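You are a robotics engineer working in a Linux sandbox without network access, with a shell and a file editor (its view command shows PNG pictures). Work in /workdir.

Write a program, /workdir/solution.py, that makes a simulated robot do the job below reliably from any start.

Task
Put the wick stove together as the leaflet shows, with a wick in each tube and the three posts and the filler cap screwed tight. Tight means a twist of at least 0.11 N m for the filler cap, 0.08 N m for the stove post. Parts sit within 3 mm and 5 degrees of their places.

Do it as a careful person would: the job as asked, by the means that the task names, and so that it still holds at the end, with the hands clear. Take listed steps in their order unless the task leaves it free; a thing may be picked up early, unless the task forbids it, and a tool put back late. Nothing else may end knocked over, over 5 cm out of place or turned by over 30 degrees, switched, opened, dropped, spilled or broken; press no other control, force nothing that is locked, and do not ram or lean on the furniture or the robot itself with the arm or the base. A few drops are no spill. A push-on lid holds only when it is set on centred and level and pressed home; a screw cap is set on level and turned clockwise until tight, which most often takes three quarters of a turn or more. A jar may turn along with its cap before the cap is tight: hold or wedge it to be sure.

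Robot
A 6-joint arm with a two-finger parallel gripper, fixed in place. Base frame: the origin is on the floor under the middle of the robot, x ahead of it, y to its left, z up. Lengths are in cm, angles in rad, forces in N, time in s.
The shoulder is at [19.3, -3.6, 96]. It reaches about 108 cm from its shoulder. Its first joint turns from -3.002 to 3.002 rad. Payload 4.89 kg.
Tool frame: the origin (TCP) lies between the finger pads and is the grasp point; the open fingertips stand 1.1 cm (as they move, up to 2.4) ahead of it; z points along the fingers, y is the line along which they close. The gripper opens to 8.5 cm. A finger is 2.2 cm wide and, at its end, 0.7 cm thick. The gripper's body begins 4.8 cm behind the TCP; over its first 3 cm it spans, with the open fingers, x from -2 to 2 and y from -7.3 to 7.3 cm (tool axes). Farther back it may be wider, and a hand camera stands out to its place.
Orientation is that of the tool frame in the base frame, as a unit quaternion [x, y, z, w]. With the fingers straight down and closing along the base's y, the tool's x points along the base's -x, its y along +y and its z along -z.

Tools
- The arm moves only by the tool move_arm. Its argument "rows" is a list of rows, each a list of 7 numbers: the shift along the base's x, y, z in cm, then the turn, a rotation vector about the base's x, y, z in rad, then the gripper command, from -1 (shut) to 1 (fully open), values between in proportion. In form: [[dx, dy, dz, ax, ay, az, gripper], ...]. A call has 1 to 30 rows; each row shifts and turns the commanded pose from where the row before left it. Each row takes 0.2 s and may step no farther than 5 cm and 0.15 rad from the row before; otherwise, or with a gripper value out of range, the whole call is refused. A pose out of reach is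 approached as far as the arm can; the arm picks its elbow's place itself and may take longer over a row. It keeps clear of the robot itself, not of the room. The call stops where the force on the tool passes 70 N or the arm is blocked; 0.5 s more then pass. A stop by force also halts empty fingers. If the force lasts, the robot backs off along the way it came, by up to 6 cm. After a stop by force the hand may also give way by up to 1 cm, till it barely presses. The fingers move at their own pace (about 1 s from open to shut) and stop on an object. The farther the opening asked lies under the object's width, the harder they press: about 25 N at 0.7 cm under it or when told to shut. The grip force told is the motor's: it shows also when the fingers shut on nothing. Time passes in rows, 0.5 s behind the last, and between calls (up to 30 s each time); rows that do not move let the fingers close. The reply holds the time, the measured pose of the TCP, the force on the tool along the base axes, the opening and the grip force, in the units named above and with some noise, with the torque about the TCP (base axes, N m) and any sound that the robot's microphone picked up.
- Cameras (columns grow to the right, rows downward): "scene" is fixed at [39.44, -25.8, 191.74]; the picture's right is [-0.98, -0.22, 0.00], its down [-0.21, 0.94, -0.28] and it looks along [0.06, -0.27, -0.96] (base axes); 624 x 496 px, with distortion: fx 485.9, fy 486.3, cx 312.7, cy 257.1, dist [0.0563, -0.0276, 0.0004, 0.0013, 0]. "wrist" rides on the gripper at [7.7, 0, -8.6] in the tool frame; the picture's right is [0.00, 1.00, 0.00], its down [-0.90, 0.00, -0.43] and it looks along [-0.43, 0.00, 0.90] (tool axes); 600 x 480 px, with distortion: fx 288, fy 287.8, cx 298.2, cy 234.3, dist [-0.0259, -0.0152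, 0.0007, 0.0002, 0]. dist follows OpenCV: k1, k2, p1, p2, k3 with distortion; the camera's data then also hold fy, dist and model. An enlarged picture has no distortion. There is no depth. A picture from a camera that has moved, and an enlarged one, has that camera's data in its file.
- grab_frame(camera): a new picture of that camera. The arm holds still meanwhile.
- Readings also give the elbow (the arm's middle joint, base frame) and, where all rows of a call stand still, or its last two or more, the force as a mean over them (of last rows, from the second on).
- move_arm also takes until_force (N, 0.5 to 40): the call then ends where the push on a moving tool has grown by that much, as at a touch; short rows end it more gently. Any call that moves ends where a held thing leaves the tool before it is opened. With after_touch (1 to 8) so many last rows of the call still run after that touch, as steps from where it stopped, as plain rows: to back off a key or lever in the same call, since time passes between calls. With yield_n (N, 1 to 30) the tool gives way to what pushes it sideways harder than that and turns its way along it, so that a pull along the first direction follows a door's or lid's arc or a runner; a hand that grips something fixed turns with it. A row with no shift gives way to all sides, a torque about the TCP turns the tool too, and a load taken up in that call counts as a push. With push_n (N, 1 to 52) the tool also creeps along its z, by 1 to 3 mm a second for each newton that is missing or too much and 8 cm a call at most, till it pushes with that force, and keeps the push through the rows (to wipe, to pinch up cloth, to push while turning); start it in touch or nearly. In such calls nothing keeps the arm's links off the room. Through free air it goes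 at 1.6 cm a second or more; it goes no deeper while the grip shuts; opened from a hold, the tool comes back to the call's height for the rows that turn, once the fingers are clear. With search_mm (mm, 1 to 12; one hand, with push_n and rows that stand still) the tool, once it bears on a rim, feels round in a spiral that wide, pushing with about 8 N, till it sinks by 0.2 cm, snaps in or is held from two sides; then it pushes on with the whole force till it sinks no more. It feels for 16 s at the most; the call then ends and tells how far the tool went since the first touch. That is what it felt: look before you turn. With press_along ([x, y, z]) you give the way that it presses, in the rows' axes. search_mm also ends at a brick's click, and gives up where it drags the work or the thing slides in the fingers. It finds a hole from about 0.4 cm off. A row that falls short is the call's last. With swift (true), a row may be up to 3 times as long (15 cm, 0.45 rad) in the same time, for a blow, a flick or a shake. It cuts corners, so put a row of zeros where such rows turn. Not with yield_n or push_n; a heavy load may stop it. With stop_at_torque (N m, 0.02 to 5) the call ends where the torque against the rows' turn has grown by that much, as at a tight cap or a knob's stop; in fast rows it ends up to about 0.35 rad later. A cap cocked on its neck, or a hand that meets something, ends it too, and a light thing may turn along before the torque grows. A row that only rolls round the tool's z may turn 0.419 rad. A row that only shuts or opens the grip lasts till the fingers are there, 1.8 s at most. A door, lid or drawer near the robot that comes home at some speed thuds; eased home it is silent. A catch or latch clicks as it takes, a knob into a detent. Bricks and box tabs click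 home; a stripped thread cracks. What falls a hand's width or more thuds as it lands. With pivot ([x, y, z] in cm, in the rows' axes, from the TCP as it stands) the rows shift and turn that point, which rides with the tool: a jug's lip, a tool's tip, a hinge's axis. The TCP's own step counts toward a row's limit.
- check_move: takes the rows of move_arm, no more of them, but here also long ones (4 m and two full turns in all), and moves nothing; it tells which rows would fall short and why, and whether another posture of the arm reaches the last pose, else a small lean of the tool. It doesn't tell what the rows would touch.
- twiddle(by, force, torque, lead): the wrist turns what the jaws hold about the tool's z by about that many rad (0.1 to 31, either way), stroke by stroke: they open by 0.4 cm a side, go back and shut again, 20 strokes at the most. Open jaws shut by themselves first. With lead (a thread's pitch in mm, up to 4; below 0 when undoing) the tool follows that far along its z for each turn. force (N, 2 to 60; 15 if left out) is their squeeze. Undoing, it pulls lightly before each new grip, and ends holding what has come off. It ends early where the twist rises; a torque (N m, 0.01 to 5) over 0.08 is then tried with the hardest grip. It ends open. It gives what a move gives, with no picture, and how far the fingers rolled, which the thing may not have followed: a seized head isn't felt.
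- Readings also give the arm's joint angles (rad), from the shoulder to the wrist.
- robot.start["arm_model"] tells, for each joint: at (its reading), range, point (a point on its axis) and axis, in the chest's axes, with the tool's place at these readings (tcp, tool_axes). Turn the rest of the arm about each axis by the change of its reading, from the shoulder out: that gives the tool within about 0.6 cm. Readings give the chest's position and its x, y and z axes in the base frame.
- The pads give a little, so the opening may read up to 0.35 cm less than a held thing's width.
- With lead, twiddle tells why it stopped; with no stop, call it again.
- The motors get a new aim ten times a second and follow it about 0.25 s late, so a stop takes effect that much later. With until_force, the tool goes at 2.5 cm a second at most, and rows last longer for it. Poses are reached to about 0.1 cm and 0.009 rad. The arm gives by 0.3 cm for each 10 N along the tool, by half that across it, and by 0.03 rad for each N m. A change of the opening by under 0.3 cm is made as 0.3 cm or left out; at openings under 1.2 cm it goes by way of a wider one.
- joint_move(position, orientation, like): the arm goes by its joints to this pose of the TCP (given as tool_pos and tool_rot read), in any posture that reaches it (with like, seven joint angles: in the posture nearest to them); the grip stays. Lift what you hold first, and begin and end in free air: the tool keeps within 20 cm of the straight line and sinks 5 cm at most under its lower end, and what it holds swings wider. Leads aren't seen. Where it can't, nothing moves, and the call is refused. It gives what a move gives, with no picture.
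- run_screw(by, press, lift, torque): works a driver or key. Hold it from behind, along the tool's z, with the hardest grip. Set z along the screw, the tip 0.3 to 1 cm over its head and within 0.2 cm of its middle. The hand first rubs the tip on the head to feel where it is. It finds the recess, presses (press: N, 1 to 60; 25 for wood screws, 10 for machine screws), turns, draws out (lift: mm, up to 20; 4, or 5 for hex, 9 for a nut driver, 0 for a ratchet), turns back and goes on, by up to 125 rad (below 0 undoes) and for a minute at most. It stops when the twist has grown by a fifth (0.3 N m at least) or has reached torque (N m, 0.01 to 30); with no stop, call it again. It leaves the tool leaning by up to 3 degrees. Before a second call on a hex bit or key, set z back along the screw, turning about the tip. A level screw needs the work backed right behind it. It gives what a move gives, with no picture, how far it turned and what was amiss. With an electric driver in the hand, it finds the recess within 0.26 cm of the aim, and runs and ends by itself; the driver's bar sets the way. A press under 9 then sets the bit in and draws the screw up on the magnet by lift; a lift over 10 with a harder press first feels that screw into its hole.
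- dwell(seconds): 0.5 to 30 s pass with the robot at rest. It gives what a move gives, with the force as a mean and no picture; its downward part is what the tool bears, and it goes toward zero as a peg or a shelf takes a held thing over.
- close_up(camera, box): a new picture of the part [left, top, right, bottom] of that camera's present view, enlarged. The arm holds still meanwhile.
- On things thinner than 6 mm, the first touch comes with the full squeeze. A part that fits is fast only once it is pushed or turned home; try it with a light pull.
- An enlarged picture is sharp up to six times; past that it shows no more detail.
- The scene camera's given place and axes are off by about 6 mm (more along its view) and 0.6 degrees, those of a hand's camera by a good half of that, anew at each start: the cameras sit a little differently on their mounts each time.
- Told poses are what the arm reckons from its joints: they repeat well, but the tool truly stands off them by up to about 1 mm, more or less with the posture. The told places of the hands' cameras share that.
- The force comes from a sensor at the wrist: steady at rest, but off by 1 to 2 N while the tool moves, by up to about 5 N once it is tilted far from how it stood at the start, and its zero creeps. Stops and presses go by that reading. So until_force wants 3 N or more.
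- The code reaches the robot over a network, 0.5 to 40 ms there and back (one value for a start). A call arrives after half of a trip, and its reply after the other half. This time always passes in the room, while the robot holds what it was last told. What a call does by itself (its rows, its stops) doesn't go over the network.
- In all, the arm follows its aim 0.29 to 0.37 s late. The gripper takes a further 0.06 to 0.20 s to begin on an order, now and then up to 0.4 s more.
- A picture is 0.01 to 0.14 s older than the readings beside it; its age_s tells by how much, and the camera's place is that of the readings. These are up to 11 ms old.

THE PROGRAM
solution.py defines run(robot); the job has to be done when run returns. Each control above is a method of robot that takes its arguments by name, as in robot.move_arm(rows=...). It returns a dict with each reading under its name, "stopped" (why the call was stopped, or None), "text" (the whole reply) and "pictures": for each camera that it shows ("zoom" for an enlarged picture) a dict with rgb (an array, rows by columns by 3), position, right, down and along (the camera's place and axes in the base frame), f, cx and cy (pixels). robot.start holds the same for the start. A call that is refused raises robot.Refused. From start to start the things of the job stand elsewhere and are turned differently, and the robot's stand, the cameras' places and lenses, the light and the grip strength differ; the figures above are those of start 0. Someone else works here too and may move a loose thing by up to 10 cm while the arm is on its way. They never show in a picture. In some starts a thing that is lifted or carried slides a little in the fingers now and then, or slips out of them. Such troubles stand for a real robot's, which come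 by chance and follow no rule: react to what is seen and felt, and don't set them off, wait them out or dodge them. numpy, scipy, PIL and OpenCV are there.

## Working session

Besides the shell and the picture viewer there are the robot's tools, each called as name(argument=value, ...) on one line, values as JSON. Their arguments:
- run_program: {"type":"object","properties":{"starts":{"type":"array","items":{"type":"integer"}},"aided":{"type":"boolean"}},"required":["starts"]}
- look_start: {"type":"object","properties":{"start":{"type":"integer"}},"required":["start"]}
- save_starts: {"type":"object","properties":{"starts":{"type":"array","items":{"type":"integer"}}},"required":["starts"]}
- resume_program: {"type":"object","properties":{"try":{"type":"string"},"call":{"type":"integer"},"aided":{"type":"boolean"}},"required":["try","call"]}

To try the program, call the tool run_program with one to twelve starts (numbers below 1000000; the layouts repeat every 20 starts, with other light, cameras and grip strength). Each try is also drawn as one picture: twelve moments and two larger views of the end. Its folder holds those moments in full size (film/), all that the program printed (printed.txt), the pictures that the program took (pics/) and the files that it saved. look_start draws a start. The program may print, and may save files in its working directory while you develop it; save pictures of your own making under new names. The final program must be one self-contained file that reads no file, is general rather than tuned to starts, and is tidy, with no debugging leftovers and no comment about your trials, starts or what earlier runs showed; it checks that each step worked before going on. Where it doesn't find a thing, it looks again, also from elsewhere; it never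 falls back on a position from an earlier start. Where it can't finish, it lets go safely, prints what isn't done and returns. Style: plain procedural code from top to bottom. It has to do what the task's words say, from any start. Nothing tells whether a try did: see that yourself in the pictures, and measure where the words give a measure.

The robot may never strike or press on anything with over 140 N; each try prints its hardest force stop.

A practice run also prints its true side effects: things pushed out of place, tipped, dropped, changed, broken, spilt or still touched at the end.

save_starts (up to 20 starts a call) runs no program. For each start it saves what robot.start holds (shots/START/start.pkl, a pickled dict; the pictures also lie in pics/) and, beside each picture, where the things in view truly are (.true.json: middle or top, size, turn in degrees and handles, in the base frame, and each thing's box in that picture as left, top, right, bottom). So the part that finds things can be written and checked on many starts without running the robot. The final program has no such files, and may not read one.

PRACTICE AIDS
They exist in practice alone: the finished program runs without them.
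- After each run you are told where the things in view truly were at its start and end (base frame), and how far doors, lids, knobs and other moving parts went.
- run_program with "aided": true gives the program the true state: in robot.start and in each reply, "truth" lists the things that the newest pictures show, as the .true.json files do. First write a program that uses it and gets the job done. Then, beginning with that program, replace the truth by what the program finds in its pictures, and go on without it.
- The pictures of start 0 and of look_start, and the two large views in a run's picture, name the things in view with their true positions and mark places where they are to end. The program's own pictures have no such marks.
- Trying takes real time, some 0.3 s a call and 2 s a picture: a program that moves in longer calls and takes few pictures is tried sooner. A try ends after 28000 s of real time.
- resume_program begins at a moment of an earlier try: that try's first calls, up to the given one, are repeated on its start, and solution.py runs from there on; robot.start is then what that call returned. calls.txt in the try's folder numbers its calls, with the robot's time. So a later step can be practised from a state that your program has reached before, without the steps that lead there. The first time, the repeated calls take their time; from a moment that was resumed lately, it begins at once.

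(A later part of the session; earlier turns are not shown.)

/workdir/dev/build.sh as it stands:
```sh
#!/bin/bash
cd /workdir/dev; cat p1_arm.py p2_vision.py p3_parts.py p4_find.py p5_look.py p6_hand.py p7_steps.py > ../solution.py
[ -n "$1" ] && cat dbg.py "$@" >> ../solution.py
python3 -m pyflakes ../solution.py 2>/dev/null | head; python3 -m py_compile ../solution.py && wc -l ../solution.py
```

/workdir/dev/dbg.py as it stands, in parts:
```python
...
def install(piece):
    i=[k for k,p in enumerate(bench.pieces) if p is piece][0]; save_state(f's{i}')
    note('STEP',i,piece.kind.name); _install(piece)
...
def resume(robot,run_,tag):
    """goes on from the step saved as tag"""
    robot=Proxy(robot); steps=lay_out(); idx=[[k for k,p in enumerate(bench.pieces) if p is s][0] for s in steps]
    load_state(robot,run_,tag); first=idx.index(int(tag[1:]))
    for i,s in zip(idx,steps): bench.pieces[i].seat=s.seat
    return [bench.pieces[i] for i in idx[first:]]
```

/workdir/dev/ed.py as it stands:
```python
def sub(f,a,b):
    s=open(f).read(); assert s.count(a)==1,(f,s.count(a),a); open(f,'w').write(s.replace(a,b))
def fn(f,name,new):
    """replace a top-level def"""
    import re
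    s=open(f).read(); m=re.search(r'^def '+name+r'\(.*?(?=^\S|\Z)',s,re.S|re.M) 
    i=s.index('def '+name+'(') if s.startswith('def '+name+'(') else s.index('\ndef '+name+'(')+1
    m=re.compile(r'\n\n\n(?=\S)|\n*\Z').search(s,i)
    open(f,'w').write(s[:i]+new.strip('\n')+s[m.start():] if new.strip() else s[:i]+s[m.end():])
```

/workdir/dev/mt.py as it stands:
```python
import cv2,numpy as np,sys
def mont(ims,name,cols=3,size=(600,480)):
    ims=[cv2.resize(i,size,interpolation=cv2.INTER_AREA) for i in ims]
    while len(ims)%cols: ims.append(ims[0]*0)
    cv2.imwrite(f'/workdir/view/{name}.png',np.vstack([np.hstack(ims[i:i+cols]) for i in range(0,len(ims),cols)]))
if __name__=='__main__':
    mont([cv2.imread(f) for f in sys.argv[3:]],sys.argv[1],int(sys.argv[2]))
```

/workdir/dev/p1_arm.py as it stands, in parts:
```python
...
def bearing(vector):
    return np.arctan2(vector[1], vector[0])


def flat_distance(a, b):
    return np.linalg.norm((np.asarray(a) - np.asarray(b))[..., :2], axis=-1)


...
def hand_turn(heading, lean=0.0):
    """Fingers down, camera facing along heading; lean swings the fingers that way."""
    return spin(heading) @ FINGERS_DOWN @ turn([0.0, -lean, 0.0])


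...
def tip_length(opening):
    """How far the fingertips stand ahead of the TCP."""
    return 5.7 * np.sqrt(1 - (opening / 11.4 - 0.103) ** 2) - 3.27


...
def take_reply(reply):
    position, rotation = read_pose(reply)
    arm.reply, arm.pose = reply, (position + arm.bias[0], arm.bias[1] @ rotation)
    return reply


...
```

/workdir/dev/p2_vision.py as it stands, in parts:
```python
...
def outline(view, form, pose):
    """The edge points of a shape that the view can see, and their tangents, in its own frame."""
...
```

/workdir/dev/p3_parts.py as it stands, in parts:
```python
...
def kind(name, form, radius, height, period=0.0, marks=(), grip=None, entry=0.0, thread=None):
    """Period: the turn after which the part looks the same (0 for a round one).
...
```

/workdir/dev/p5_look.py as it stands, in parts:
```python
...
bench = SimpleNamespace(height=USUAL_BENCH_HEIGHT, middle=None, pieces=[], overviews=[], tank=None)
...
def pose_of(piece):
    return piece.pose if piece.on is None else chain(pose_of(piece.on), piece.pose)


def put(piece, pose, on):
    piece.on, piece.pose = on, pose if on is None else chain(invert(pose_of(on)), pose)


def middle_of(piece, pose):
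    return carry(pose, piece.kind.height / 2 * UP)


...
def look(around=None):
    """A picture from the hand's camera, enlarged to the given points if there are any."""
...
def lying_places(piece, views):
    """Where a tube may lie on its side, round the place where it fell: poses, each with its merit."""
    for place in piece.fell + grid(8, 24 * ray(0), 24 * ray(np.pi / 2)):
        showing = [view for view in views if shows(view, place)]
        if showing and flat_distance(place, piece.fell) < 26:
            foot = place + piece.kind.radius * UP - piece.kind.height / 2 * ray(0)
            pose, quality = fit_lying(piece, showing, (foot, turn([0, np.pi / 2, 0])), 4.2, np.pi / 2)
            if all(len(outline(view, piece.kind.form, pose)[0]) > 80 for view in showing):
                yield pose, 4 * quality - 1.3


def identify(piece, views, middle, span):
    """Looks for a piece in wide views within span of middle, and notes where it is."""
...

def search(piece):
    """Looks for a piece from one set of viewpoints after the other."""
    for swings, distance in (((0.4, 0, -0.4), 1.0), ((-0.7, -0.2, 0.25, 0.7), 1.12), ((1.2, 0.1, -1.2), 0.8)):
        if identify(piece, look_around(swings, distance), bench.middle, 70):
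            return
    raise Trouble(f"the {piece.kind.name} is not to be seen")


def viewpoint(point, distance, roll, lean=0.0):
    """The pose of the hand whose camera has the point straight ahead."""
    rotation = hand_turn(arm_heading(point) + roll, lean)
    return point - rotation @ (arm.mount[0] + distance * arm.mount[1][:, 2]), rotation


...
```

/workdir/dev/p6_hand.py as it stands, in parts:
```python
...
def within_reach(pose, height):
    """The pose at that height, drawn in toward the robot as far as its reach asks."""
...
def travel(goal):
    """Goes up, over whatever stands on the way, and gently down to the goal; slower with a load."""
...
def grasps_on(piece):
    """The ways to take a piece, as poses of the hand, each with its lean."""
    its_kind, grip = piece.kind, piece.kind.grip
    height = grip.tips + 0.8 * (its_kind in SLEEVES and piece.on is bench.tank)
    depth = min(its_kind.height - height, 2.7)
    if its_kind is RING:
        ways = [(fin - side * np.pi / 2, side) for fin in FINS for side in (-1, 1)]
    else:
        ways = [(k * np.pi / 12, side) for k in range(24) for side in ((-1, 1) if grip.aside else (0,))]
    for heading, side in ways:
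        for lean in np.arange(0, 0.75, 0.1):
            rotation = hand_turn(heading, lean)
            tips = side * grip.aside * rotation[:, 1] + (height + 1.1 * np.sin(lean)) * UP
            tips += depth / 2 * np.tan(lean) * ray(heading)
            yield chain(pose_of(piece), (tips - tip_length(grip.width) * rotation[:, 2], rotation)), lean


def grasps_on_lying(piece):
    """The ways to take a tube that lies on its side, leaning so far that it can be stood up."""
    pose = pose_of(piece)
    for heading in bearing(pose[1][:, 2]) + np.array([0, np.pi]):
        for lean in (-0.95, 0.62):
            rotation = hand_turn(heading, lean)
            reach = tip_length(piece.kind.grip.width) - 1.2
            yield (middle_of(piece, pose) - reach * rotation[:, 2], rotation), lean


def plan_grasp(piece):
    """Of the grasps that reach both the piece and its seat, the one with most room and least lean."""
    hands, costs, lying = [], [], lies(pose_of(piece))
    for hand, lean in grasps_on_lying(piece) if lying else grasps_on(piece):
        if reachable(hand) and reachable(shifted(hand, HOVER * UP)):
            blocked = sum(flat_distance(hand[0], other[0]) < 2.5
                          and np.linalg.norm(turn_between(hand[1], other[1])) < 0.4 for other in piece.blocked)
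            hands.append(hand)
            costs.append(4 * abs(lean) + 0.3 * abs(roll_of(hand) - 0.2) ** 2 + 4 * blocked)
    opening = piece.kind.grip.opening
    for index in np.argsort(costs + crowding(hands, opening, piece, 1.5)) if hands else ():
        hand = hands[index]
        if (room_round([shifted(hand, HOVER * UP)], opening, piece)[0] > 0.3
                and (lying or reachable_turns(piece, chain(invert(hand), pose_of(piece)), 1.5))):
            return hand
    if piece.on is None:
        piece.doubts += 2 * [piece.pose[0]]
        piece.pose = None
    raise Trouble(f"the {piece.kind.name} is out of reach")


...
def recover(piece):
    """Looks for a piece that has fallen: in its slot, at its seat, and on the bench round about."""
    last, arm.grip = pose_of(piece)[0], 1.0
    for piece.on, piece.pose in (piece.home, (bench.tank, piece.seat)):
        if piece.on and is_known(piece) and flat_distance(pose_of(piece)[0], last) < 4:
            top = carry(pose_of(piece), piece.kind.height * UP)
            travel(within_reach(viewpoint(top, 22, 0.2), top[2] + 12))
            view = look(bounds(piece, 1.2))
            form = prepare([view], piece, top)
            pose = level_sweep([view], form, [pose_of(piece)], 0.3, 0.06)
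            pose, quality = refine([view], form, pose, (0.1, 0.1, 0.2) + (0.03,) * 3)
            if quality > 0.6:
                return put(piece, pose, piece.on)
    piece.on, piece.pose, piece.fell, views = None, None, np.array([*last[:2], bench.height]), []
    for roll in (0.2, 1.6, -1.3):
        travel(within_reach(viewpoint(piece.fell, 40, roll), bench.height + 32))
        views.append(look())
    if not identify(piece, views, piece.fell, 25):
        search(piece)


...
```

View /workdir/view/a.png

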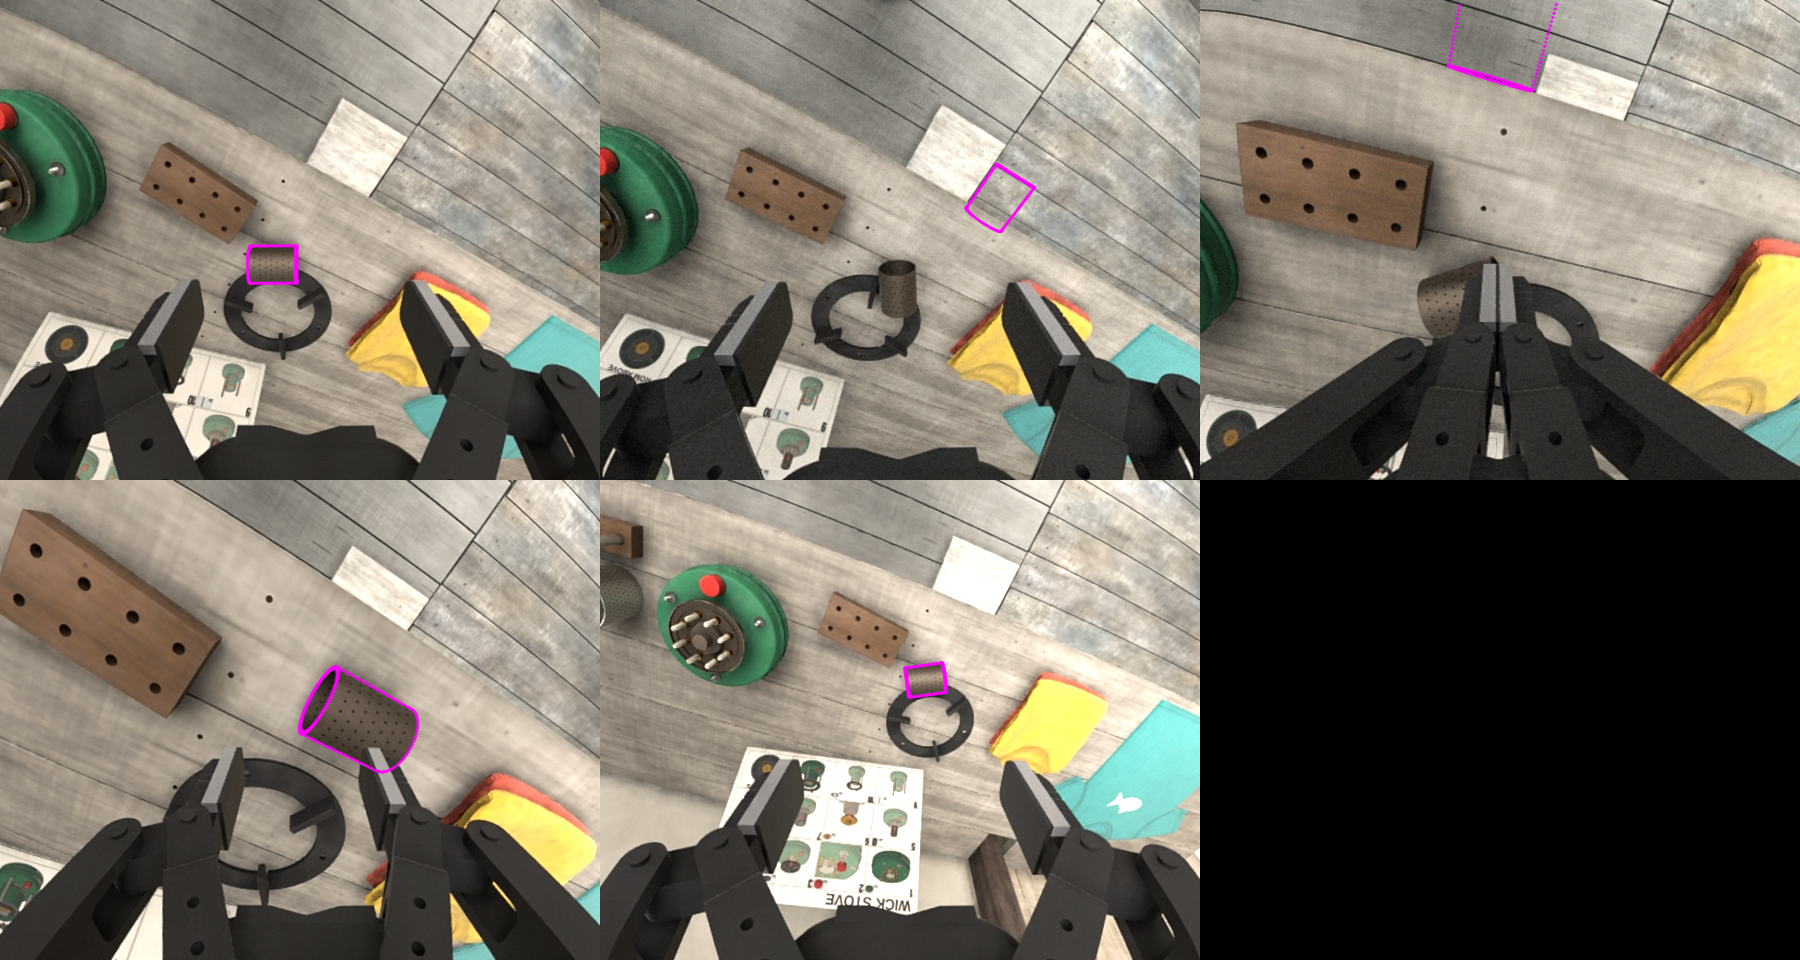

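```bash
cd /workdir/dev; cat > /tmp/e.py <<'EOF'
import sys; sys.path.insert(0,'/workdir/dev')
from ed import *
sub('p5_look.py','''        if showing and flat_distance(place, piece.fell) < 26:''','''        if len(showing) > 1 and flat_distance(place, piece.fell) < 26:''')
sub('p5_look.py','''            if all(len(outline(view, piece.kind.form, pose)[0]) > 80 for view in showing):''',
'''            if sum(len(outline(view, piece.kind.form, pose)[0]) > 80 for view in showing) > 1:''')
sub('p5_look.py','''def search(piece):
    """Looks for a piece from one set of viewpoints after the other."""
''','''def look_near(place):
    """Wide views of a place on the bench from three sides."""
    views = []
    for roll in (0.2, 1.6, -1.3):
        travel(within_reach(viewpoint(place, 40, roll), bench.height + 32))
        views.append(look())
    return views


def search(piece):
    """Looks for a piece from one set of viewpoints after the other."""
    if piece.fell is not None and identify(piece, look_near(piece.fell), piece.fell, 25):
        return
''')
sub('p6_hand.py','''    piece.on, piece.pose, piece.fell, views = None, None, np.array([*last[:2], bench.height]), []
    for roll in (0.2, 1.6, -1.3):
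        travel(within_reach(viewpoint(piece.fell, 40, roll), bench.height + 32))
        views.append(look())
    if not identify(piece, views, piece.fell, 25):
        search(piece)
''','''    piece.on, piece.pose, piece.fell = None, None, np.array([*last[:2], bench.height])
    search(piece)
''')
sub('p6_hand.py','''    if piece.on is None:
        piece.doubts += 2 * [piece.pose[0]]
''','''    if piece.on is None:
        piece.doubts.append(piece.pose[0])
''')
EOF
python3 /tmp/e.py
cat > e51.py <<'EOF'
def run(robot):
    p=robot.start['tool_pos']
    for run_ in ('042_start49','040_start31','040_start21'):
        S=pickle.load(open(f'/workdir/runs/{run_}/state_s7.pkl','rb'))
        if np.linalg.norm(np.array(S['arm']['reply']['tool_pos'])-p)<.3: break
    left=resume(robot,run_,'s7')
    try: install(left[0]); print('installed')
    except Trouble as t: print('FAILED',t)
    look()
EOF
./build.sh e51.py
```

```text
1605 ../solution.py
```

resume_program(try="042_start49", call=317)

```text
start 49: the program ran to its end; ended at 592 s after 27 calls; force stops 0; side effects: none; picture: runs/046_start49/film.png
truly, at the start (base frame, cm): stove tank middle [58.8, -58.6, 77.6], turned -132.0 degrees; burner plate middle [80.2, -46.9, 74.4], turned -128.0 degrees; stiff wick middle [73.1, -32.0, 76.3], turned -143.0 degrees; stiff wick middle [70.3, -34.2, 76.3], turned -143.0 degrees; stiff wick middle [67.4, -36.4, 76.3], turned -143.0 degrees; stiff wick middle [64.5, -38.6, 76.3], turned -143.0 degrees; stiff wick middle [75.4, -35.0, 76.3], turned -143.0 degrees; stiff wick middle [72.6, -37.2, 76.3], turned -143.0 degrees; stiff wick middle [69.7, -39.4, 76.3], turned -143.0 degrees; stiff wick middle [66.8, -41.6, 76.3], turned -143.0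 degrees; narrow chimney middle [78.4, -24.4, 76.5], turned 145.0 degrees; middle chimney middle [44.3, -73.9, 77.4], turned -150.0 degrees; green jacket middle [39.4, -93.4, 78.3], turned -103.0 degrees; flame spreader middle [26.5, -83.9, 74.5], turned -132.0 degrees; pan ring middle [94.2, -33.4, 74.2], turned -41.0 degrees; filler cap middle [33.8, -61.8, 73.8], turned 39.0 degrees
truly, at the end (base frame, cm): stove tank middle [58.8, -58.6, 77.6], turned -132.0 degrees; burner plate middle [58.8, -58.6, 82.4], turned 137.0 degrees; stiff wick middle [57.3, -55.2, 81.8], turned -57.0 degrees; stiff wick middle [62.1, -57.0, 81.8], turned -76.0 degrees; stiff wick middle [60.0, -55.0, 81.8], turned -162.0 degrees; stiff wick middle [62.3, -59.8, 81.8], turned -118.0 degrees; stiff wick middle [55.3, -57.3, 81.8], turned -132.0 degrees; narrow chimney middle [58.7, -58.5, 84.9], turned 58.0 degrees; middle chimney middle [44.3, -73.9, 77.4], turned -150.0 degrees; green jacket middle [39.4, -93.4, 78.3], turned -103.0 degrees; flame spreader middle [26.5, -83.9, 74.5], turned -132.0 degrees; pan ring middle [94.2, -33.4, 74.2], turned -41.0 degrees; filler cap middle [52.9, -53.2, 80.1], turned 30.0 degrees; stove post middle [39.3, -64.9, 80.9], turned -135.0 degrees; stove post middle [35.8, -68.4, 80.9], turned -135.0 degrees; stove post middle [32.2, -72.0, 80.9], turned -135.0 degrees
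installed
```

```bash
cd /workdir/dev; tail -3 ../runs/043_start49/calls.txt; tail -3 ../runs/045_start31/calls.txt
cat > e52.py <<'EOF'
def run(robot):
    p=np.array(robot.start['tool_pos'])
    run_='042_start49' if p[0]>74 else '040_start31'
    left=resume(robot,run_,'s7'); n=left[0]; take_reply(robot.start)
    n.home=(None,n.pose); put(n,(np.array([*n.pose[0][:2],80.]),np.eye(3)),arm)
    try: install(n); print('installed')
    except Trouble as t: print('FAILED',t)
    look()
EOF
./build.sh e52.py
```

```text
330 575.4 s move_arm
331 577.9 s dwell
332 577.9 s grab_frame
320 508.9 s move_arm
321 511.4 s dwell
322 511.4 s grab_frame
1604 ../solution.py
```

resume_program(try="042_start49", call=329)

```text
start 49: the program ran to its end; ended at 700 s after 55 calls; force stops 0; side effects: none; picture: runs/047_start49/film.png
truly, at the start (base frame, cm): stove tank middle [58.8, -58.6, 77.6], turned -132.0 degrees; burner plate middle [80.2, -46.9, 74.4], turned -128.0 degrees; stiff wick middle [73.1, -32.0, 76.3], turned -143.0 degrees; stiff wick middle [70.3, -34.2, 76.3], turned -143.0 degrees; stiff wick middle [67.4, -36.4, 76.3], turned -143.0 degrees; stiff wick middle [64.5, -38.6, 76.3], turned -143.0 degrees; stiff wick middle [75.4, -35.0, 76.3], turned -143.0 degrees; stiff wick middle [72.6, -37.2, 76.3], turned -143.0 degrees; stiff wick middle [69.7, -39.4, 76.3], turned -143.0 degrees; stiff wick middle [66.8, -41.6, 76.3], turned -143.0 degrees; narrow chimney middle [78.4, -24.4, 76.5], turned 145.0 degrees; middle chimney middle [44.3, -73.9, 77.4], turned -150.0 degrees; green jacket middle [39.4, -93.4, 78.3], turned -103.0 degrees; flame spreader middle [26.5, -83.9, 74.5], turned -132.0 degrees; pan ring middle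 [94.2, -33.4, 74.2], turned -41.0 degrees; filler cap middle [33.8, -61.8, 73.8], turned 39.0 degrees
truly, at the end (base frame, cm): stove tank middle [58.8, -58.6, 77.6], turned -132.0 degrees; burner plate middle [58.8, -58.6, 82.4], turned 137.0 degrees; stiff wick middle [57.3, -55.2, 81.8], turned -57.0 degrees; stiff wick middle [62.1, -57.0, 81.8], turned -76.0 degrees; stiff wick middle [60.0, -55.0, 81.8], turned -162.0 degrees; stiff wick middle [62.3, -59.8, 81.8], turned -118.0 degrees; stiff wick middle [55.3, -57.3, 81.8], turned -132.0 degrees; narrow chimney middle [58.8, -58.6, 84.9], turned 27.0 degrees; middle chimney middle [44.3, -73.9, 77.4], turned -150.0 degrees; green jacket middle [39.4, -93.4, 78.3], turned -103.0 degrees; flame spreader middle [26.5, -83.9, 74.5], turned -132.0 degrees; pan ring middle [94.2, -33.4, 74.2], turned -41.0 degrees; filler cap middle [52.9, -53.2, 80.1], turned 30.0 degrees; stove post middle [39.3, -64.9, 80.9], turned -135.0 degrees; stove post middle [35.8, -68.4, 80.9], turned -135.0 degrees; stove post middle [32.2, -72.0, 80.9], turned -135.0 degrees
installed
```

```bash
cd /workdir; grep -v "fit_lying narrow chimney q=0.[0-5]" runs/047_start49/log.txt | cut -c1-230 | head -60; python3 dev/mt.py a 4 $(ls runs/047_start49/fits/*.jpg | tail -12 | head -8)
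```

```text
[317] STATE s7 call 317 t 574 real 2
[317] STEP 7 narrow chimney
[324]   fit#18 fit_lying narrow chimney q=0.88 n=807 [ 82.067 -33.641  75.571] d [ 0.518 -0.12  -0.124] [-0.001  0.     0.024] tilt 1.572
[324]   fit#25 fit_lying narrow chimney q=0.88 n=807 [ 82.068 -33.641  75.57 ] d [ 0.155 -0.12  -0.125] [-0.001  0.     0.024] tilt 1.572
[324] IDENTIFY narrow chimney (array([ 82.067, -33.641,  75.571]), np.float64(1.6))
[324] PLAN_GRASP narrow chimney [ 83.195 -29.864  76.187] lean 0.62 roll -1.33
[326]   move_arm {'until_force': 15} 5 z 83.29 F [-0.7, -0.6, -0.1] T [0.06, -0.09, 0.03] w 7.6 
[327]   fit#38 fit_lying narrow chimney q=0.96 n=263 [ 82.064 -33.537  75.732] d [-0.002  0.104  0.162] [-0.001  0.     0.005] tilt 1.572
[329]   move_arm {'until_force': 6} 9 z 76.39 F [-0.7, -0.6, -0.1] T [0.07, -0.09, 0.02] w 7.6 
[334]   move_arm {'until_force': 8} 9 z 80.35 F [-0.5, -0.8, -1.1] T [0.07, -0.07, -0.01] w 5.64 
[335]   fit#39 check_hold narrow chimney q=0.96 n=224 [ 82.049 -33.534  79.603] d [ 0.007 -0.017  0.048] [-0.001  0.001  0.001] tilt 1.572
[338]   move_arm {'until_force': 15} 2 z 83.81 F [-0.9, -2.0, -0.2] T [0.22, -0.13, -0.06] w 5.64 
[340]   move_arm {'until_force': 4} 20 z 76.92 F [-0.6, -2.2, 1.2] T [0.19, -0.19, -0.03] w 5.64 stopped in row 20: the force on the tool changed by as much as was asked; the commanded pose now lies on the row's line, as far along
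[342] PLAN_GRASP narrow chimney [ 78.43  -24.484  79.197] lean 0.00 roll 0.24
[345]   move_arm {'until_force': 15} 5 z 86.32 F [-0.2, 0.0, -0.2] T [-0.01, -0.02, 0.0] w 7.64 
[346]   fit#40 fit_standing narrow chimney q=0.97 n=295 [ 78.417 -24.473  72.835] d [-0.014  0.01   0.   ] [0. 0. 0.] tilt 0.000
[348]   move_arm {'until_force': 6} 8 z 79.35 F [-0.2, 0.2, -0.2] T [-0.03, -0.05, 0.0] w 7.64 
[353]   move_arm {'until_force': 8} 9 z 83.21 F [-0.3, 0.3, -1.0] T [-0.04, -0.03, -0.02] w 5.68 
[354]   fit#41 check_hold narrow chimney q=0.97 n=237 [ 78.441 -24.549  76.782] d [-0.023 -0.013 -0.022] [ 0.001 -0.002  0.   ] tilt 0.001
[357]   move_arm {'until_force': 15} 1 z 92.86 F [-0.4, 0.4, -0.5] T [-0.05, -0.06, 0.01] w 5.68 
[359]   fit#42 check_hold narrow chimney q=0.89 n=237 [ 58.817 -58.705  86.446] d [ 0.01   0.004 -0.003] [-0.     0.001 -0.   ] tilt 0.007
[360]   fit#43 track_tank tank q=0.82 n=571 [ 58.861 -58.645  72.848] d [-0.001 -0.005 -0.009] [0.    0.    0.001] tilt 0.000
[362]   fit#44 check_hold narrow chimney q=0.89 n=237 [ 58.865 -58.603  82.764] d [ 0.003 -0.002 -0.003] [0. 0. 0.] tilt 0.006
[363]   fit#45 track_tank tank q=0.81 n=493 [ 58.882 -58.639  72.847] d [ 0.021  0.005 -0.   ] [0. 0. 0.] tilt 0.000
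[365]   move_arm {'until_force': 4} 14 z 87.66 F [-0.2, 0.3, 0.4] T [-0.05, -0.04, 0.0] w 5.68 stopped in row 14: the force on the tool changed by as much as was asked; the commanded pose now lies on the row's line, as far along a
[365] SINK narrow chimney attempt 0 gap 0.02 off [ 0.025 -0.018]
[366]   fit#46 track_tank tank q=0.80 n=460 [ 58.882 -58.617  72.828] d [-0.001  0.023 -0.019] [ 0.  0. -0.] tilt 0.000
[370]   fit#47 track_tank tank q=0.81 n=543 [ 58.849 -58.622  72.851] d [-0.033 -0.005  0.023] [0. 0. 0.] tilt 0.000
[371]   fit#48 sits_right narrow chimney q=0.94 n=265 [ 58.889 -58.632  81.28 ] d [-0.02  -0.011  0.029] [-0.002 -0.    -0.   ] tilt 0.002
[371]   fit#49 sits_right narrow chimney q=0.95 n=265 [ 58.889 -58.632  81.28 ] d [0.004 0.015 0.014] [ 0.002  0.    -0.   ] tilt 0.002
[371] SITS_RIGHT narrow chimney True [-0.037 -0.019  0.029]
```

View /workdir/view/a.png

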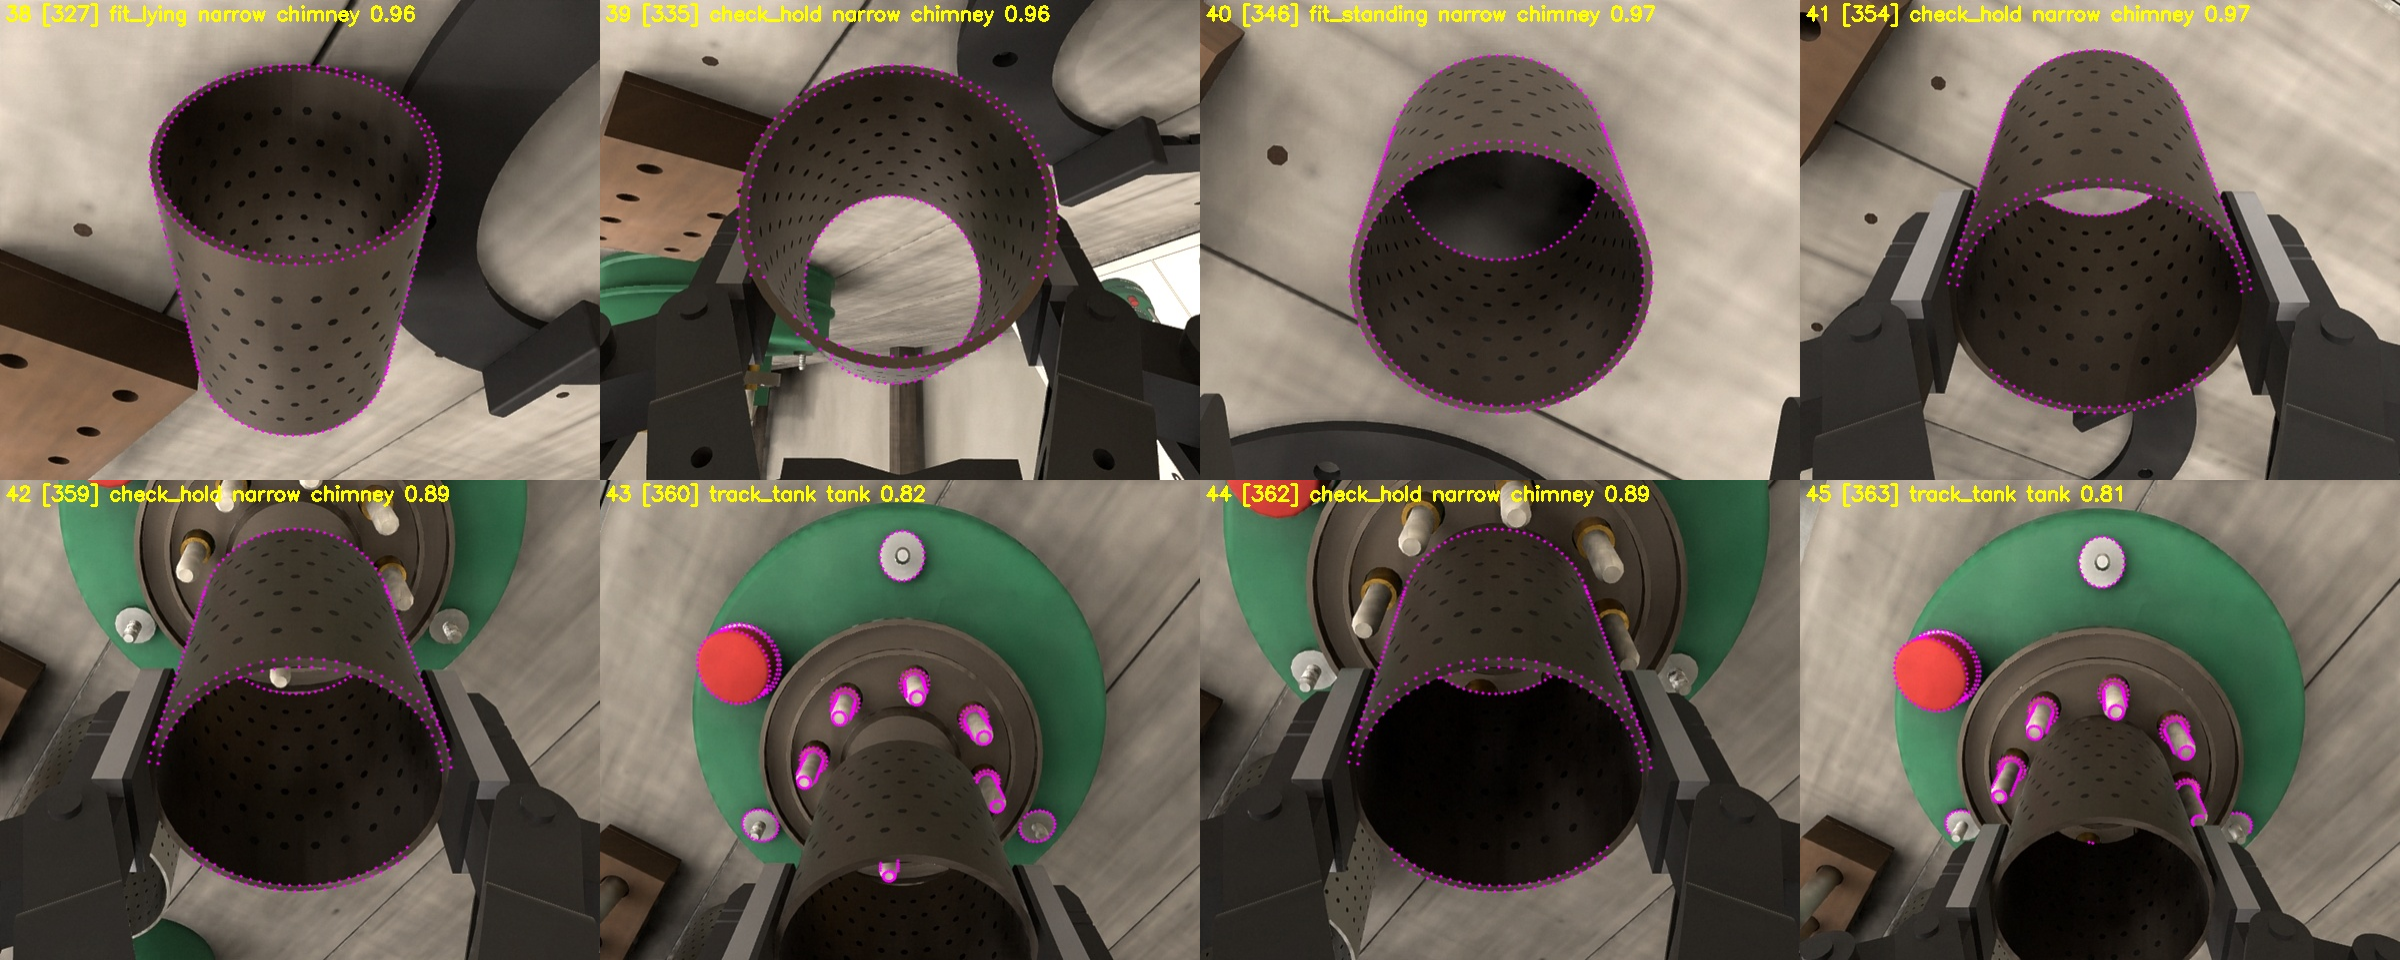

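resume_program(try="040_start31", call=322)

```text
start 31: the program ran to its end; ended at 741 s after 89 calls; force stops 0; side effects: none; picture: runs/048_start31/film.png
truly, at the start (base frame, cm): stove tank middle [55.0, -55.2, 77.6], turned -139.0 degrees; burner plate middle [71.4, -42.2, 74.4], turned -130.0 degrees; stiff wick middle [63.9, -26.7, 76.3], turned -134.0 degrees; stiff wick middle [61.4, -29.3, 76.3], turned -134.0 degrees; stiff wick middle [58.8, -31.9, 76.3], turned -134.0 degrees; stiff wick middle [56.3, -34.5, 76.3], turned -134.0 degrees; stiff wick middle [66.6, -29.4, 76.3], turned -134.0 degrees; stiff wick middle [64.1, -32.0, 76.3], turned -134.0 degrees; stiff wick middle [61.6, -34.5, 76.3], turned -134.0 degrees; stiff wick middle [59.0, -37.1, 76.3], turned -134.0 degrees; narrow chimney middle [69.8, -18.5, 76.5], turned 56.0 degrees; middle chimney middle [43.0, -69.5, 77.4], turned 112.0 degrees; green jacket middle [43.3, -91.7, 78.3], turned -38.0 degrees; flame spreader middle [24.8, -82.0, 74.5], turned 33.0 degrees; pan ring middle [86.6, -28.7, 74.2], turned -118.0 degrees; filler cap middle [50.4, -37.2, 73.8], turned 73.0 degrees
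truly, at the end (base frame, cm): stove tank middle [54.9, -55.2, 77.6], turned -140.0 degrees; burner plate middle [54.9, -55.3, 82.4], turned -50.0 degrees; stiff wick middle [53.8, -51.7, 81.8], turned -170.0 degrees; stiff wick middle [58.5, -54.1, 81.8], turned -125.0 degrees; stiff wick middle [51.4, -56.4, 81.8], turned 146.0 degrees; stiff wick middle [56.6, -52.0, 81.8], turned 160.0 degrees; stiff wick middle [58.2, -56.9, 81.8], turned -140.0 degrees; stiff wick middle [51.7, -53.5, 81.8], turned -109.0 degrees; narrow chimney middle [55.0, -55.2, 84.9], turned 24.0 degrees; middle chimney middle [43.0, -69.5, 77.4], turned 112.0 degrees; green jacket middle [43.3, -91.7, 78.3], turned -38.0 degrees; flame spreader middle [24.8, -82.0, 74.5], turned 33.0 degrees; pan ring middle [87.7, -29.1, 74.2], turned -119.0 degrees; filler cap middle [49.8, -49.1, 80.1], turned -166.0 degrees; stove post middle [35.0, -58.9, 80.9], turned -141.0 degrees; stove post middle [31.1, -62.1, 80.9], turned -141.0 degrees
[344] the narrow chimney has slipped in the fingers
installed
```

```bash
cd /workdir; mkdir -p bak/048; cp dev/p[1-7]*.py bak/048/; grep -v "fit_lying narrow chimney q=0.[0-4]" runs/048_start31/log.txt | cut -c1-200 | head -46
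```

```text
[309] STATE s7 call 309 t 511 real 1
[309] STEP 7 narrow chimney
[316]   fit#1 fit_standing narrow chimney q=0.33 n=812 [ 78.754 -20.924  72.787] d [ 0.041 -0.097  0.   ] [0. 0. 0.] tilt 0.000
[316]   fit#15 fit_lying narrow chimney q=0.51 n=720 [60.757 -3.555 75.752] d [-0.08   0.019  0.106] [ 0.018  0.018 -0.005] tilt 1.597
[316]   fit#16 fit_lying narrow chimney q=0.50 n=537 [61.494  3.552 75.654] d [-0.106 -0.11   0.007] [-0.003 -0.003 -0.001] tilt 1.566
[316]   fit#27 fit_lying narrow chimney q=0.79 n=807 [ 75.719 -20.158  75.471] d [-0.136  0.198 -0.176] [-0.015 -0.079 -0.077] tilt 1.490
[316] IDENTIFY narrow chimney (array([ 75.719, -20.158,  75.471]), np.float64(1.5))
[316] PLAN_GRASP narrow chimney [ 78.682 -20.865  76.372] lean 0.62 roll 0.22
[318]   move_arm {'until_force': 15} 5 z 83.47 F [-0.3, 1.9, -1.4] T [-0.28, -0.16, -0.06] w 7.64 
[319]   fit#39 fit_lying narrow chimney q=0.95 n=264 [ 75.718 -20.046  75.629] d [-0.151 -0.038  0.159] [-0.005 -0.022 -0.002] tilt 1.467
[321]   move_arm {'until_force': 6} 9 z 77.13 F [-1.2, 3.6, -0.2] T [-0.36, -0.08, -0.18] w 7.64 stopped in row 9: the force on the tool changed by as much as was asked; the commanded pose now lies on
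[323] PLAN_GRASP narrow chimney [ 78.672 -20.758  76.61 ] lean 0.62 roll 0.22
[326]   move_arm {'until_force': 15} 5 z 83.76 F [0.1, 1.9, -1.6] T [-0.28, -0.14, -0.09] w 7.64 
[327]   fit#40 fit_lying narrow chimney q=0.94 n=263 [ 75.656 -20.398  75.596] d [ 0.088 -0.052 -0.033] [-0.    -0.001  0.   ] tilt 1.467
[329]   move_arm {'until_force': 6} 9 z 76.68 F [0.3, 1.1, -1.0] T [-0.26, -0.08, -0.05] w 7.64 
[332] PLAN_GRASP narrow chimney [ 78.61  -21.109  76.58 ] lean 0.62 roll 0.22
[335]   move_arm {'until_force': 15} 5 z 83.66 F [-0.1, 1.6, -1.8] T [-0.26, -0.16, -0.03] w 7.64 
[336]   fit#41 fit_lying narrow chimney q=0.80 n=264 [ 75.745 -20.321  75.503] d [ 0.088 -0.073 -0.093] [-0.001 -0.004 -0.003] tilt 1.463
[338]   move_arm {'until_force': 6} 9 z 76.62 F [-1.2, 1.0, 0.2] T [-0.28, -0.17, -0.06] w 7.68 
[343]   move_arm {'until_force': 8} 9 z 81.49 F [-2.2, 3.6, 16.3] T [-0.29, -0.26, -0.07] w 0.0 stopped in row 9: the force on the tool changed by as much as was asked; the commanded pose now lies on 
[344]   fit#42 check_hold narrow chimney q=0.14 n=164 [ 75.705 -20.264  79.931] d [ 0.016  0.042 -0.02 ] [0.002 0.006 0.013] tilt 1.456
[344] TROUBLE the narrow chimney has slipped in the fingers
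[351]   fit#43 fit_standing narrow chimney q=0.35 n=827 [ 78.184 -21.195  72.787] d [0.107 0.044 0.   ] [0. 0. 0.] tilt 0.000
[351]   fit#48 fit_lying narrow chimney q=0.58 n=691 [ 61.426 -25.963  75.394] d [-0.019  0.255 -0.253] [-0.05  -0.049 -0.008] tilt 1.501
[351]   fit#58 fit_lying narrow chimney q=0.50 n=516 [69.688  5.965 75.703] d [0.243 0.182 0.056] [ 0.018  0.018 -0.005] tilt 1.596
[351]   fit#62 fit_lying narrow chimney q=0.86 n=722 [ 75.727 -20.476  75.417] d [ 0.281 -0.102 -0.23 ] [-0.02  -0.07   0.077] tilt 1.498
[351]   fit#69 fit_lying narrow chimney q=0.86 n=722 [ 75.728 -20.481  75.414] d [-0.335  0.046 -0.233] [-0.014 -0.072 -0.078] tilt 1.498
[351] IDENTIFY narrow chimney (array([ 75.727, -20.476,  75.417]), np.float64(1.5))
[353]   fit#81 fit_standing tank q=0.82 n=1786 [ 54.878 -55.281  72.796] d [ 0.067 -0.02   0.   ] [0.    0.    0.001] tilt 0.000
[353] PLAN_GRASP narrow chimney [ 78.69  -21.191  76.291] lean 0.62 roll 0.22
[355]   move_arm {'until_force': 15} 5 z 83.47 F [0.0, 1.8, -1.1] T [-0.26, -0.1, -0.07] w 7.64 
[356]   fit#82 fit_lying narrow chimney q=0.91 n=264 [ 75.712 -20.408  75.618] d [-0.164  0.068  0.201] [-0.004 -0.015  0.   ] tilt 1.483
[358]   move_arm {'until_force': 6} 8 z 76.63 F [0.4, 2.1, -1.5] T [-0.31, -0.11, -0.1] w 7.64 
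[363]   move_arm {'until_force': 8} 9 z 80.59 F [-0.5, 2.3, -2.2] T [-0.34, -0.21, -0.12] w 5.73 
[364]   fit#83 check_hold narrow chimney q=0.96 n=230 [ 75.859 -20.54   79.352] d [-0.158 -0.029  0.087] [-0.002  0.002 -0.014] tilt 1.483
[367]   move_arm {'until_force': 15} 2 z 83.95 F [2.2, 2.6, 2.7] T [0.0, -0.12, 0.05] w 5.73 
[369]   move_arm {'until_force': 4} 19 z 77.06 F [2.4, 2.4, 3.7] T [-0.05, -0.07, 0.05] w 5.73 stopped in row 19: the force on the tool changed by as much as was asked; the commanded pose now lies on 
[371] PLAN_GRASP narrow chimney [ 69.784 -18.612  79.148] lean 0.00 roll 0.49
[374]   move_arm {'until_force': 15} 5 z 86.29 F [0.6, -0.3, 1.3] T [0.03, 0.1, 0.03] w 7.6 
[375]   fit#84 fit_standing narrow chimney q=0.97 n=294 [ 69.769 -18.619  72.787] d [-0.015 -0.007  0.   ] [0. 0. 0.] tilt 0.000
[377]   move_arm {'until_force': 6} 8 z 79.27 F [0.8, 0.0, 0.7] T [-0.01, 0.13, 0.02] w 7.6 
[379]   move_arm {'until_force': 8} 9 z 83.28 F [0.1, -0.3, 0.2] T [0.03, 0.02, 0.01] w 5.69 
[380]   fit#85 check_hold narrow chimney q=0.95 n=242 [ 69.748 -18.58   76.78 ] d [0.025 0.022 0.003] [-0.002 -0.    -0.   ] tilt 0.001
[383]   move_arm {'until_force': 15} 1 z 92.96 F [0.3, 0.3, 0.6] T [-0.05, 0.05, 0.02] w 5.69 
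[385]   fit#86 check_hold narrow chimney q=0.89 n=243 [ 54.872 -55.325  86.342] d [ 0.005 -0.001 -0.002] [0.    0.001 0.   ] tilt 0.010
[386]   fit#87 track_tank tank q=0.82 n=572 [ 54.847 -55.289  72.808] d [-0.032 -0.008  0.012] [ 0.     0.    -0.001] tilt 0.000
```

```bash
cd /workdir/dev; cat > /tmp/e.py <<'EOF'
import sys; sys.path.insert(0,'/workdir/dev')
from ed import *
fn('p6_hand.py','grasps_on_lying','''
def grasps_on_lying(piece):
    """The same for a tube on its side: the hand leans over one end, so that it can stand the tube up."""
    pose = pose_of(piece)
    for end in (pose[1][:, 2], -pose[1][:, 2]):
        for rotation, lean in ((hand_turn(bearing(end), -0.95), 0.75), (hand_turn(bearing(-end), 0.62), 0.62)):
            for along in (0.0, 1.2, 2.3):
                tips = middle_of(piece, pose) + along * end + 1.1 * rotation[:, 2]
                yield (tips - tip_length(piece.kind.grip.width) * rotation[:, 2], rotation), lean + 0.04 * along
''')
sub('p6_hand.py','''    """The ways to take a piece, as poses of the hand, each with its lean."""''','''    """The ways to take a piece that stands, as poses of the hand, each with how awkward it is."""''')
sub('p6_hand.py','''(hand_turn(bearing(end), -0.95), 0.75), (hand_turn(bearing(-end), 0.62), 0.62)):''','''(hand_turn(bearing(end), -0.95), 0.1), (hand_turn(bearing(-end), 0.62), 0.0)):''')
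sub('p6_hand.py','''        for rotation, lean in ((hand''','''        for rotation, cost in ((hand''')
sub('p6_hand.py','''rotation), lean + 0.04 * along''','''rotation), cost + 0.04 * along''')
sub('p6_hand.py','''    for hand, lean in grasps_on_lying(piece) if lying else grasps_on(piece):''','''    for hand, awkward in grasps_on_lying(piece) if lying else grasps_on(piece):''')
sub('p6_hand.py','''costs.append(4 * abs(lean) + 0.3''','''costs.append(4 * awkward + 0.3''')
EOF
python3 /tmp/e.py; ./build.sh e52.py
```

```text
1604 ../solution.py
```

resume_program(try="040_start31", call=322)

```text
start 31: the program ran to its end; ended at 662 s after 68 calls; force stops 0; side effects: none; picture: runs/049_start31/film.png
truly, at the start (base frame, cm): stove tank middle [55.0, -55.2, 77.6], turned -139.0 degrees; burner plate middle [71.4, -42.2, 74.4], turned -130.0 degrees; stiff wick middle [63.9, -26.7, 76.3], turned -134.0 degrees; stiff wick middle [61.4, -29.3, 76.3], turned -134.0 degrees; stiff wick middle [58.8, -31.9, 76.3], turned -134.0 degrees; stiff wick middle [56.3, -34.5, 76.3], turned -134.0 degrees; stiff wick middle [66.6, -29.4, 76.3], turned -134.0 degrees; stiff wick middle [64.1, -32.0, 76.3], turned -134.0 degrees; stiff wick middle [61.6, -34.5, 76.3], turned -134.0 degrees; stiff wick middle [59.0, -37.1, 76.3], turned -134.0 degrees; narrow chimney middle [69.8, -18.5, 76.5], turned 56.0 degrees; middle chimney middle [43.0, -69.5, 77.4], turned 112.0 degrees; green jacket middle [43.3, -91.7, 78.3], turned -38.0 degrees; flame spreader middle [24.8, -82.0, 74.5], turned 33.0 degrees; pan ring middle [86.6, -28.7, 74.2], turned -118.0 degrees; filler cap middle [50.4, -37.2, 73.8], turned 73.0 degrees
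truly, at the end (base frame, cm): stove tank middle [54.9, -55.2, 77.6], turned -140.0 degrees; burner plate middle [54.9, -55.3, 82.4], turned -50.0 degrees; stiff wick middle [53.8, -51.7, 81.8], turned -170.0 degrees; stiff wick middle [58.5, -54.1, 81.8], turned -125.0 degrees; stiff wick middle [51.4, -56.4, 81.8], turned 146.0 degrees; stiff wick middle [56.6, -52.0, 81.8], turned 160.0 degrees; stiff wick middle [51.7, -53.5, 81.8], turned -109.0 degrees; narrow chimney middle [55.0, -55.3, 84.9], turned 64.0 degrees; middle chimney middle [43.0, -69.5, 77.4], turned 112.0 degrees; green jacket middle [43.3, -91.7, 78.3], turned -38.0 degrees; flame spreader middle [24.8, -82.0, 74.5], turned 33.0 degrees; pan ring middle [86.6, -28.7, 74.2], turned -118.0 degrees; filler cap middle [49.8, -49.1, 80.1], turned -166.0 degrees; stove post middle [35.0, -58.9, 80.9], turned -141.0 degrees; stove post middle [31.1, -62.1, 80.9], turned -141.0 degrees; stove post middle [27.2, -65.2, 80.9], turned -141.0 degrees
installed
```

resume_program(try="045_start31", call=321)

```text
start 31: the program ran to its end; ended at 591 s after 33 calls; force stops 0; side effects: none; picture: runs/050_start31/film.png
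truly, at the start (base frame, cm): stove tank middle [55.0, -55.2, 77.6], turned -139.0 degrees; burner plate middle [71.4, -42.2, 74.4], turned -130.0 degrees; stiff wick middle [63.9, -26.7, 76.3], turned -134.0 degrees; stiff wick middle [61.4, -29.3, 76.3], turned -134.0 degrees; stiff wick middle [58.8, -31.9, 76.3], turned -134.0 degrees; stiff wick middle [56.3, -34.5, 76.3], turned -134.0 degrees; stiff wick middle [66.6, -29.4, 76.3], turned -134.0 degrees; stiff wick middle [64.1, -32.0, 76.3], turned -134.0 degrees; stiff wick middle [61.6, -34.5, 76.3], turned -134.0 degrees; stiff wick middle [59.0, -37.1, 76.3], turned -134.0 degrees; narrow chimney middle [69.8, -18.5, 76.5], turned 56.0 degrees; middle chimney middle [43.0, -69.5, 77.4], turned 112.0 degrees; green jacket middle [43.3, -91.7, 78.3], turned -38.0 degrees; flame spreader middle [24.8, -82.0, 74.5], turned 33.0 degrees; pan ring middle [86.6, -28.7, 74.2], turned -118.0 degrees; filler cap middle [50.4, -37.2, 73.8], turned 73.0 degrees
truly, at the end (base frame, cm): stove tank middle [54.9, -55.2, 77.6], turned -140.0 degrees; burner plate middle [54.9, -55.3, 82.4], turned -50.0 degrees; stiff wick middle [53.8, -51.7, 81.8], turned -170.0 degrees; stiff wick middle [58.5, -54.1, 81.8], turned -125.0 degrees; stiff wick middle [51.4, -56.4, 81.8], turned 146.0 degrees; stiff wick middle [56.6, -52.0, 81.8], turned 160.0 degrees; stiff wick middle [58.2, -56.9, 81.8], turned -140.0 degrees; stiff wick middle [51.7, -53.5, 81.8], turned -109.0 degrees; narrow chimney middle [55.0, -55.3, 84.9], turned -8.0 degrees; middle chimney middle [43.0, -69.5, 77.4], turned 112.0 degrees; green jacket middle [43.3, -91.7, 78.3], turned -38.0 degrees; flame spreader middle [24.8, -82.0, 74.5],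 turned 33.0 degrees; pan ring middle [86.6, -28.7, 74.2], turned -118.0 degrees; filler cap middle [49.8, -49.1, 80.1], turned -166.0 degrees; stove post middle [35.0, -58.9, 80.9], turned -141.0 degrees; stove post middle [31.1, -62.1, 80.9], turned -141.0 degrees
installed
```

resume_program(try="043_start49", call=331)

```text
start 49: the program ran to its end; ended at 807 s after 150 calls; force stops 0; side effects: none; picture: runs/051_start49/film.png
truly, at the start (base frame, cm): stove tank middle [58.8, -58.6, 77.6], turned -132.0 degrees; burner plate middle [80.2, -46.9, 74.4], turned -128.0 degrees; stiff wick middle [73.1, -32.0, 76.3], turned -143.0 degrees; stiff wick middle [70.3, -34.2, 76.3], turned -143.0 degrees; stiff wick middle [67.4, -36.4, 76.3], turned -143.0 degrees; stiff wick middle [64.5, -38.6, 76.3], turned -143.0 degrees; stiff wick middle [75.4, -35.0, 76.3], turned -143.0 degrees; stiff wick middle [72.6, -37.2, 76.3], turned -143.0 degrees; stiff wick middle [69.7, -39.4, 76.3], turned -143.0 degrees; stiff wick middle [66.8, -41.6, 76.3], turned -143.0 degrees; narrow chimney middle [78.4, -24.4, 76.5], turned 145.0 degrees; middle chimney middle [44.3, -73.9, 77.4], turned -150.0 degrees; green jacket middle [39.4, -93.4, 78.3], turned -103.0 degrees; flame spreader middle [26.5, -83.9, 74.5], turned -132.0 degrees; pan ring middle [94.2, -33.4, 74.2], turned -41.0 degrees; filler cap middle [33.8, -61.8, 73.8], turned 39.0 degrees
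truly, at the end (base frame, cm): stove tank middle [58.8, -58.6, 77.6], turned -132.0 degrees; burner plate middle [58.8, -58.6, 82.4], turned 137.0 degrees; stiff wick middle [57.3, -55.2, 81.8], turned -57.0 degrees; stiff wick middle [62.1, -57.0, 81.8], turned -76.0 degrees; stiff wick middle [60.4, -61.9, 81.8], turned -177.0 degrees; stiff wick middle [55.4, -60.2, 81.8], turned 63.0 degrees; stiff wick middle [60.0, -55.0, 81.8], turned -162.0 degrees; stiff wick middle [62.3, -59.8, 81.8], turned -118.0 degrees; stiff wick middle [57.5, -62.0, 81.8], turned 136.0 degrees; stiff wick middle [55.3, -57.3, 81.8], turned -132.0 degrees; narrow chimney middle [81.8, -20.8, 75.8], turned 136.0 degrees; middle chimney middle [44.3, -73.9, 77.4], turned -150.0 degrees; green jacket middle [39.4, -93.4, 78.3], turned -103.0 degrees; flame spreader middle [26.5, -83.9, 74.5], turned -132.0 degrees; pan ring middle [94.2, -33.4, 74.2], turned -41.0 degrees; filler cap middle [52.9, -53.2, 80.1], turned 30.0 degrees
[338] the narrow chimney is out of reach
[346] the narrow chimney is out of reach
[354] the narrow chimney is out of reach
[443] the narrow chimney is out of reach
[466] the narrow chimney is not to be seen
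FAILED the narrow chimney is not to be seen
```

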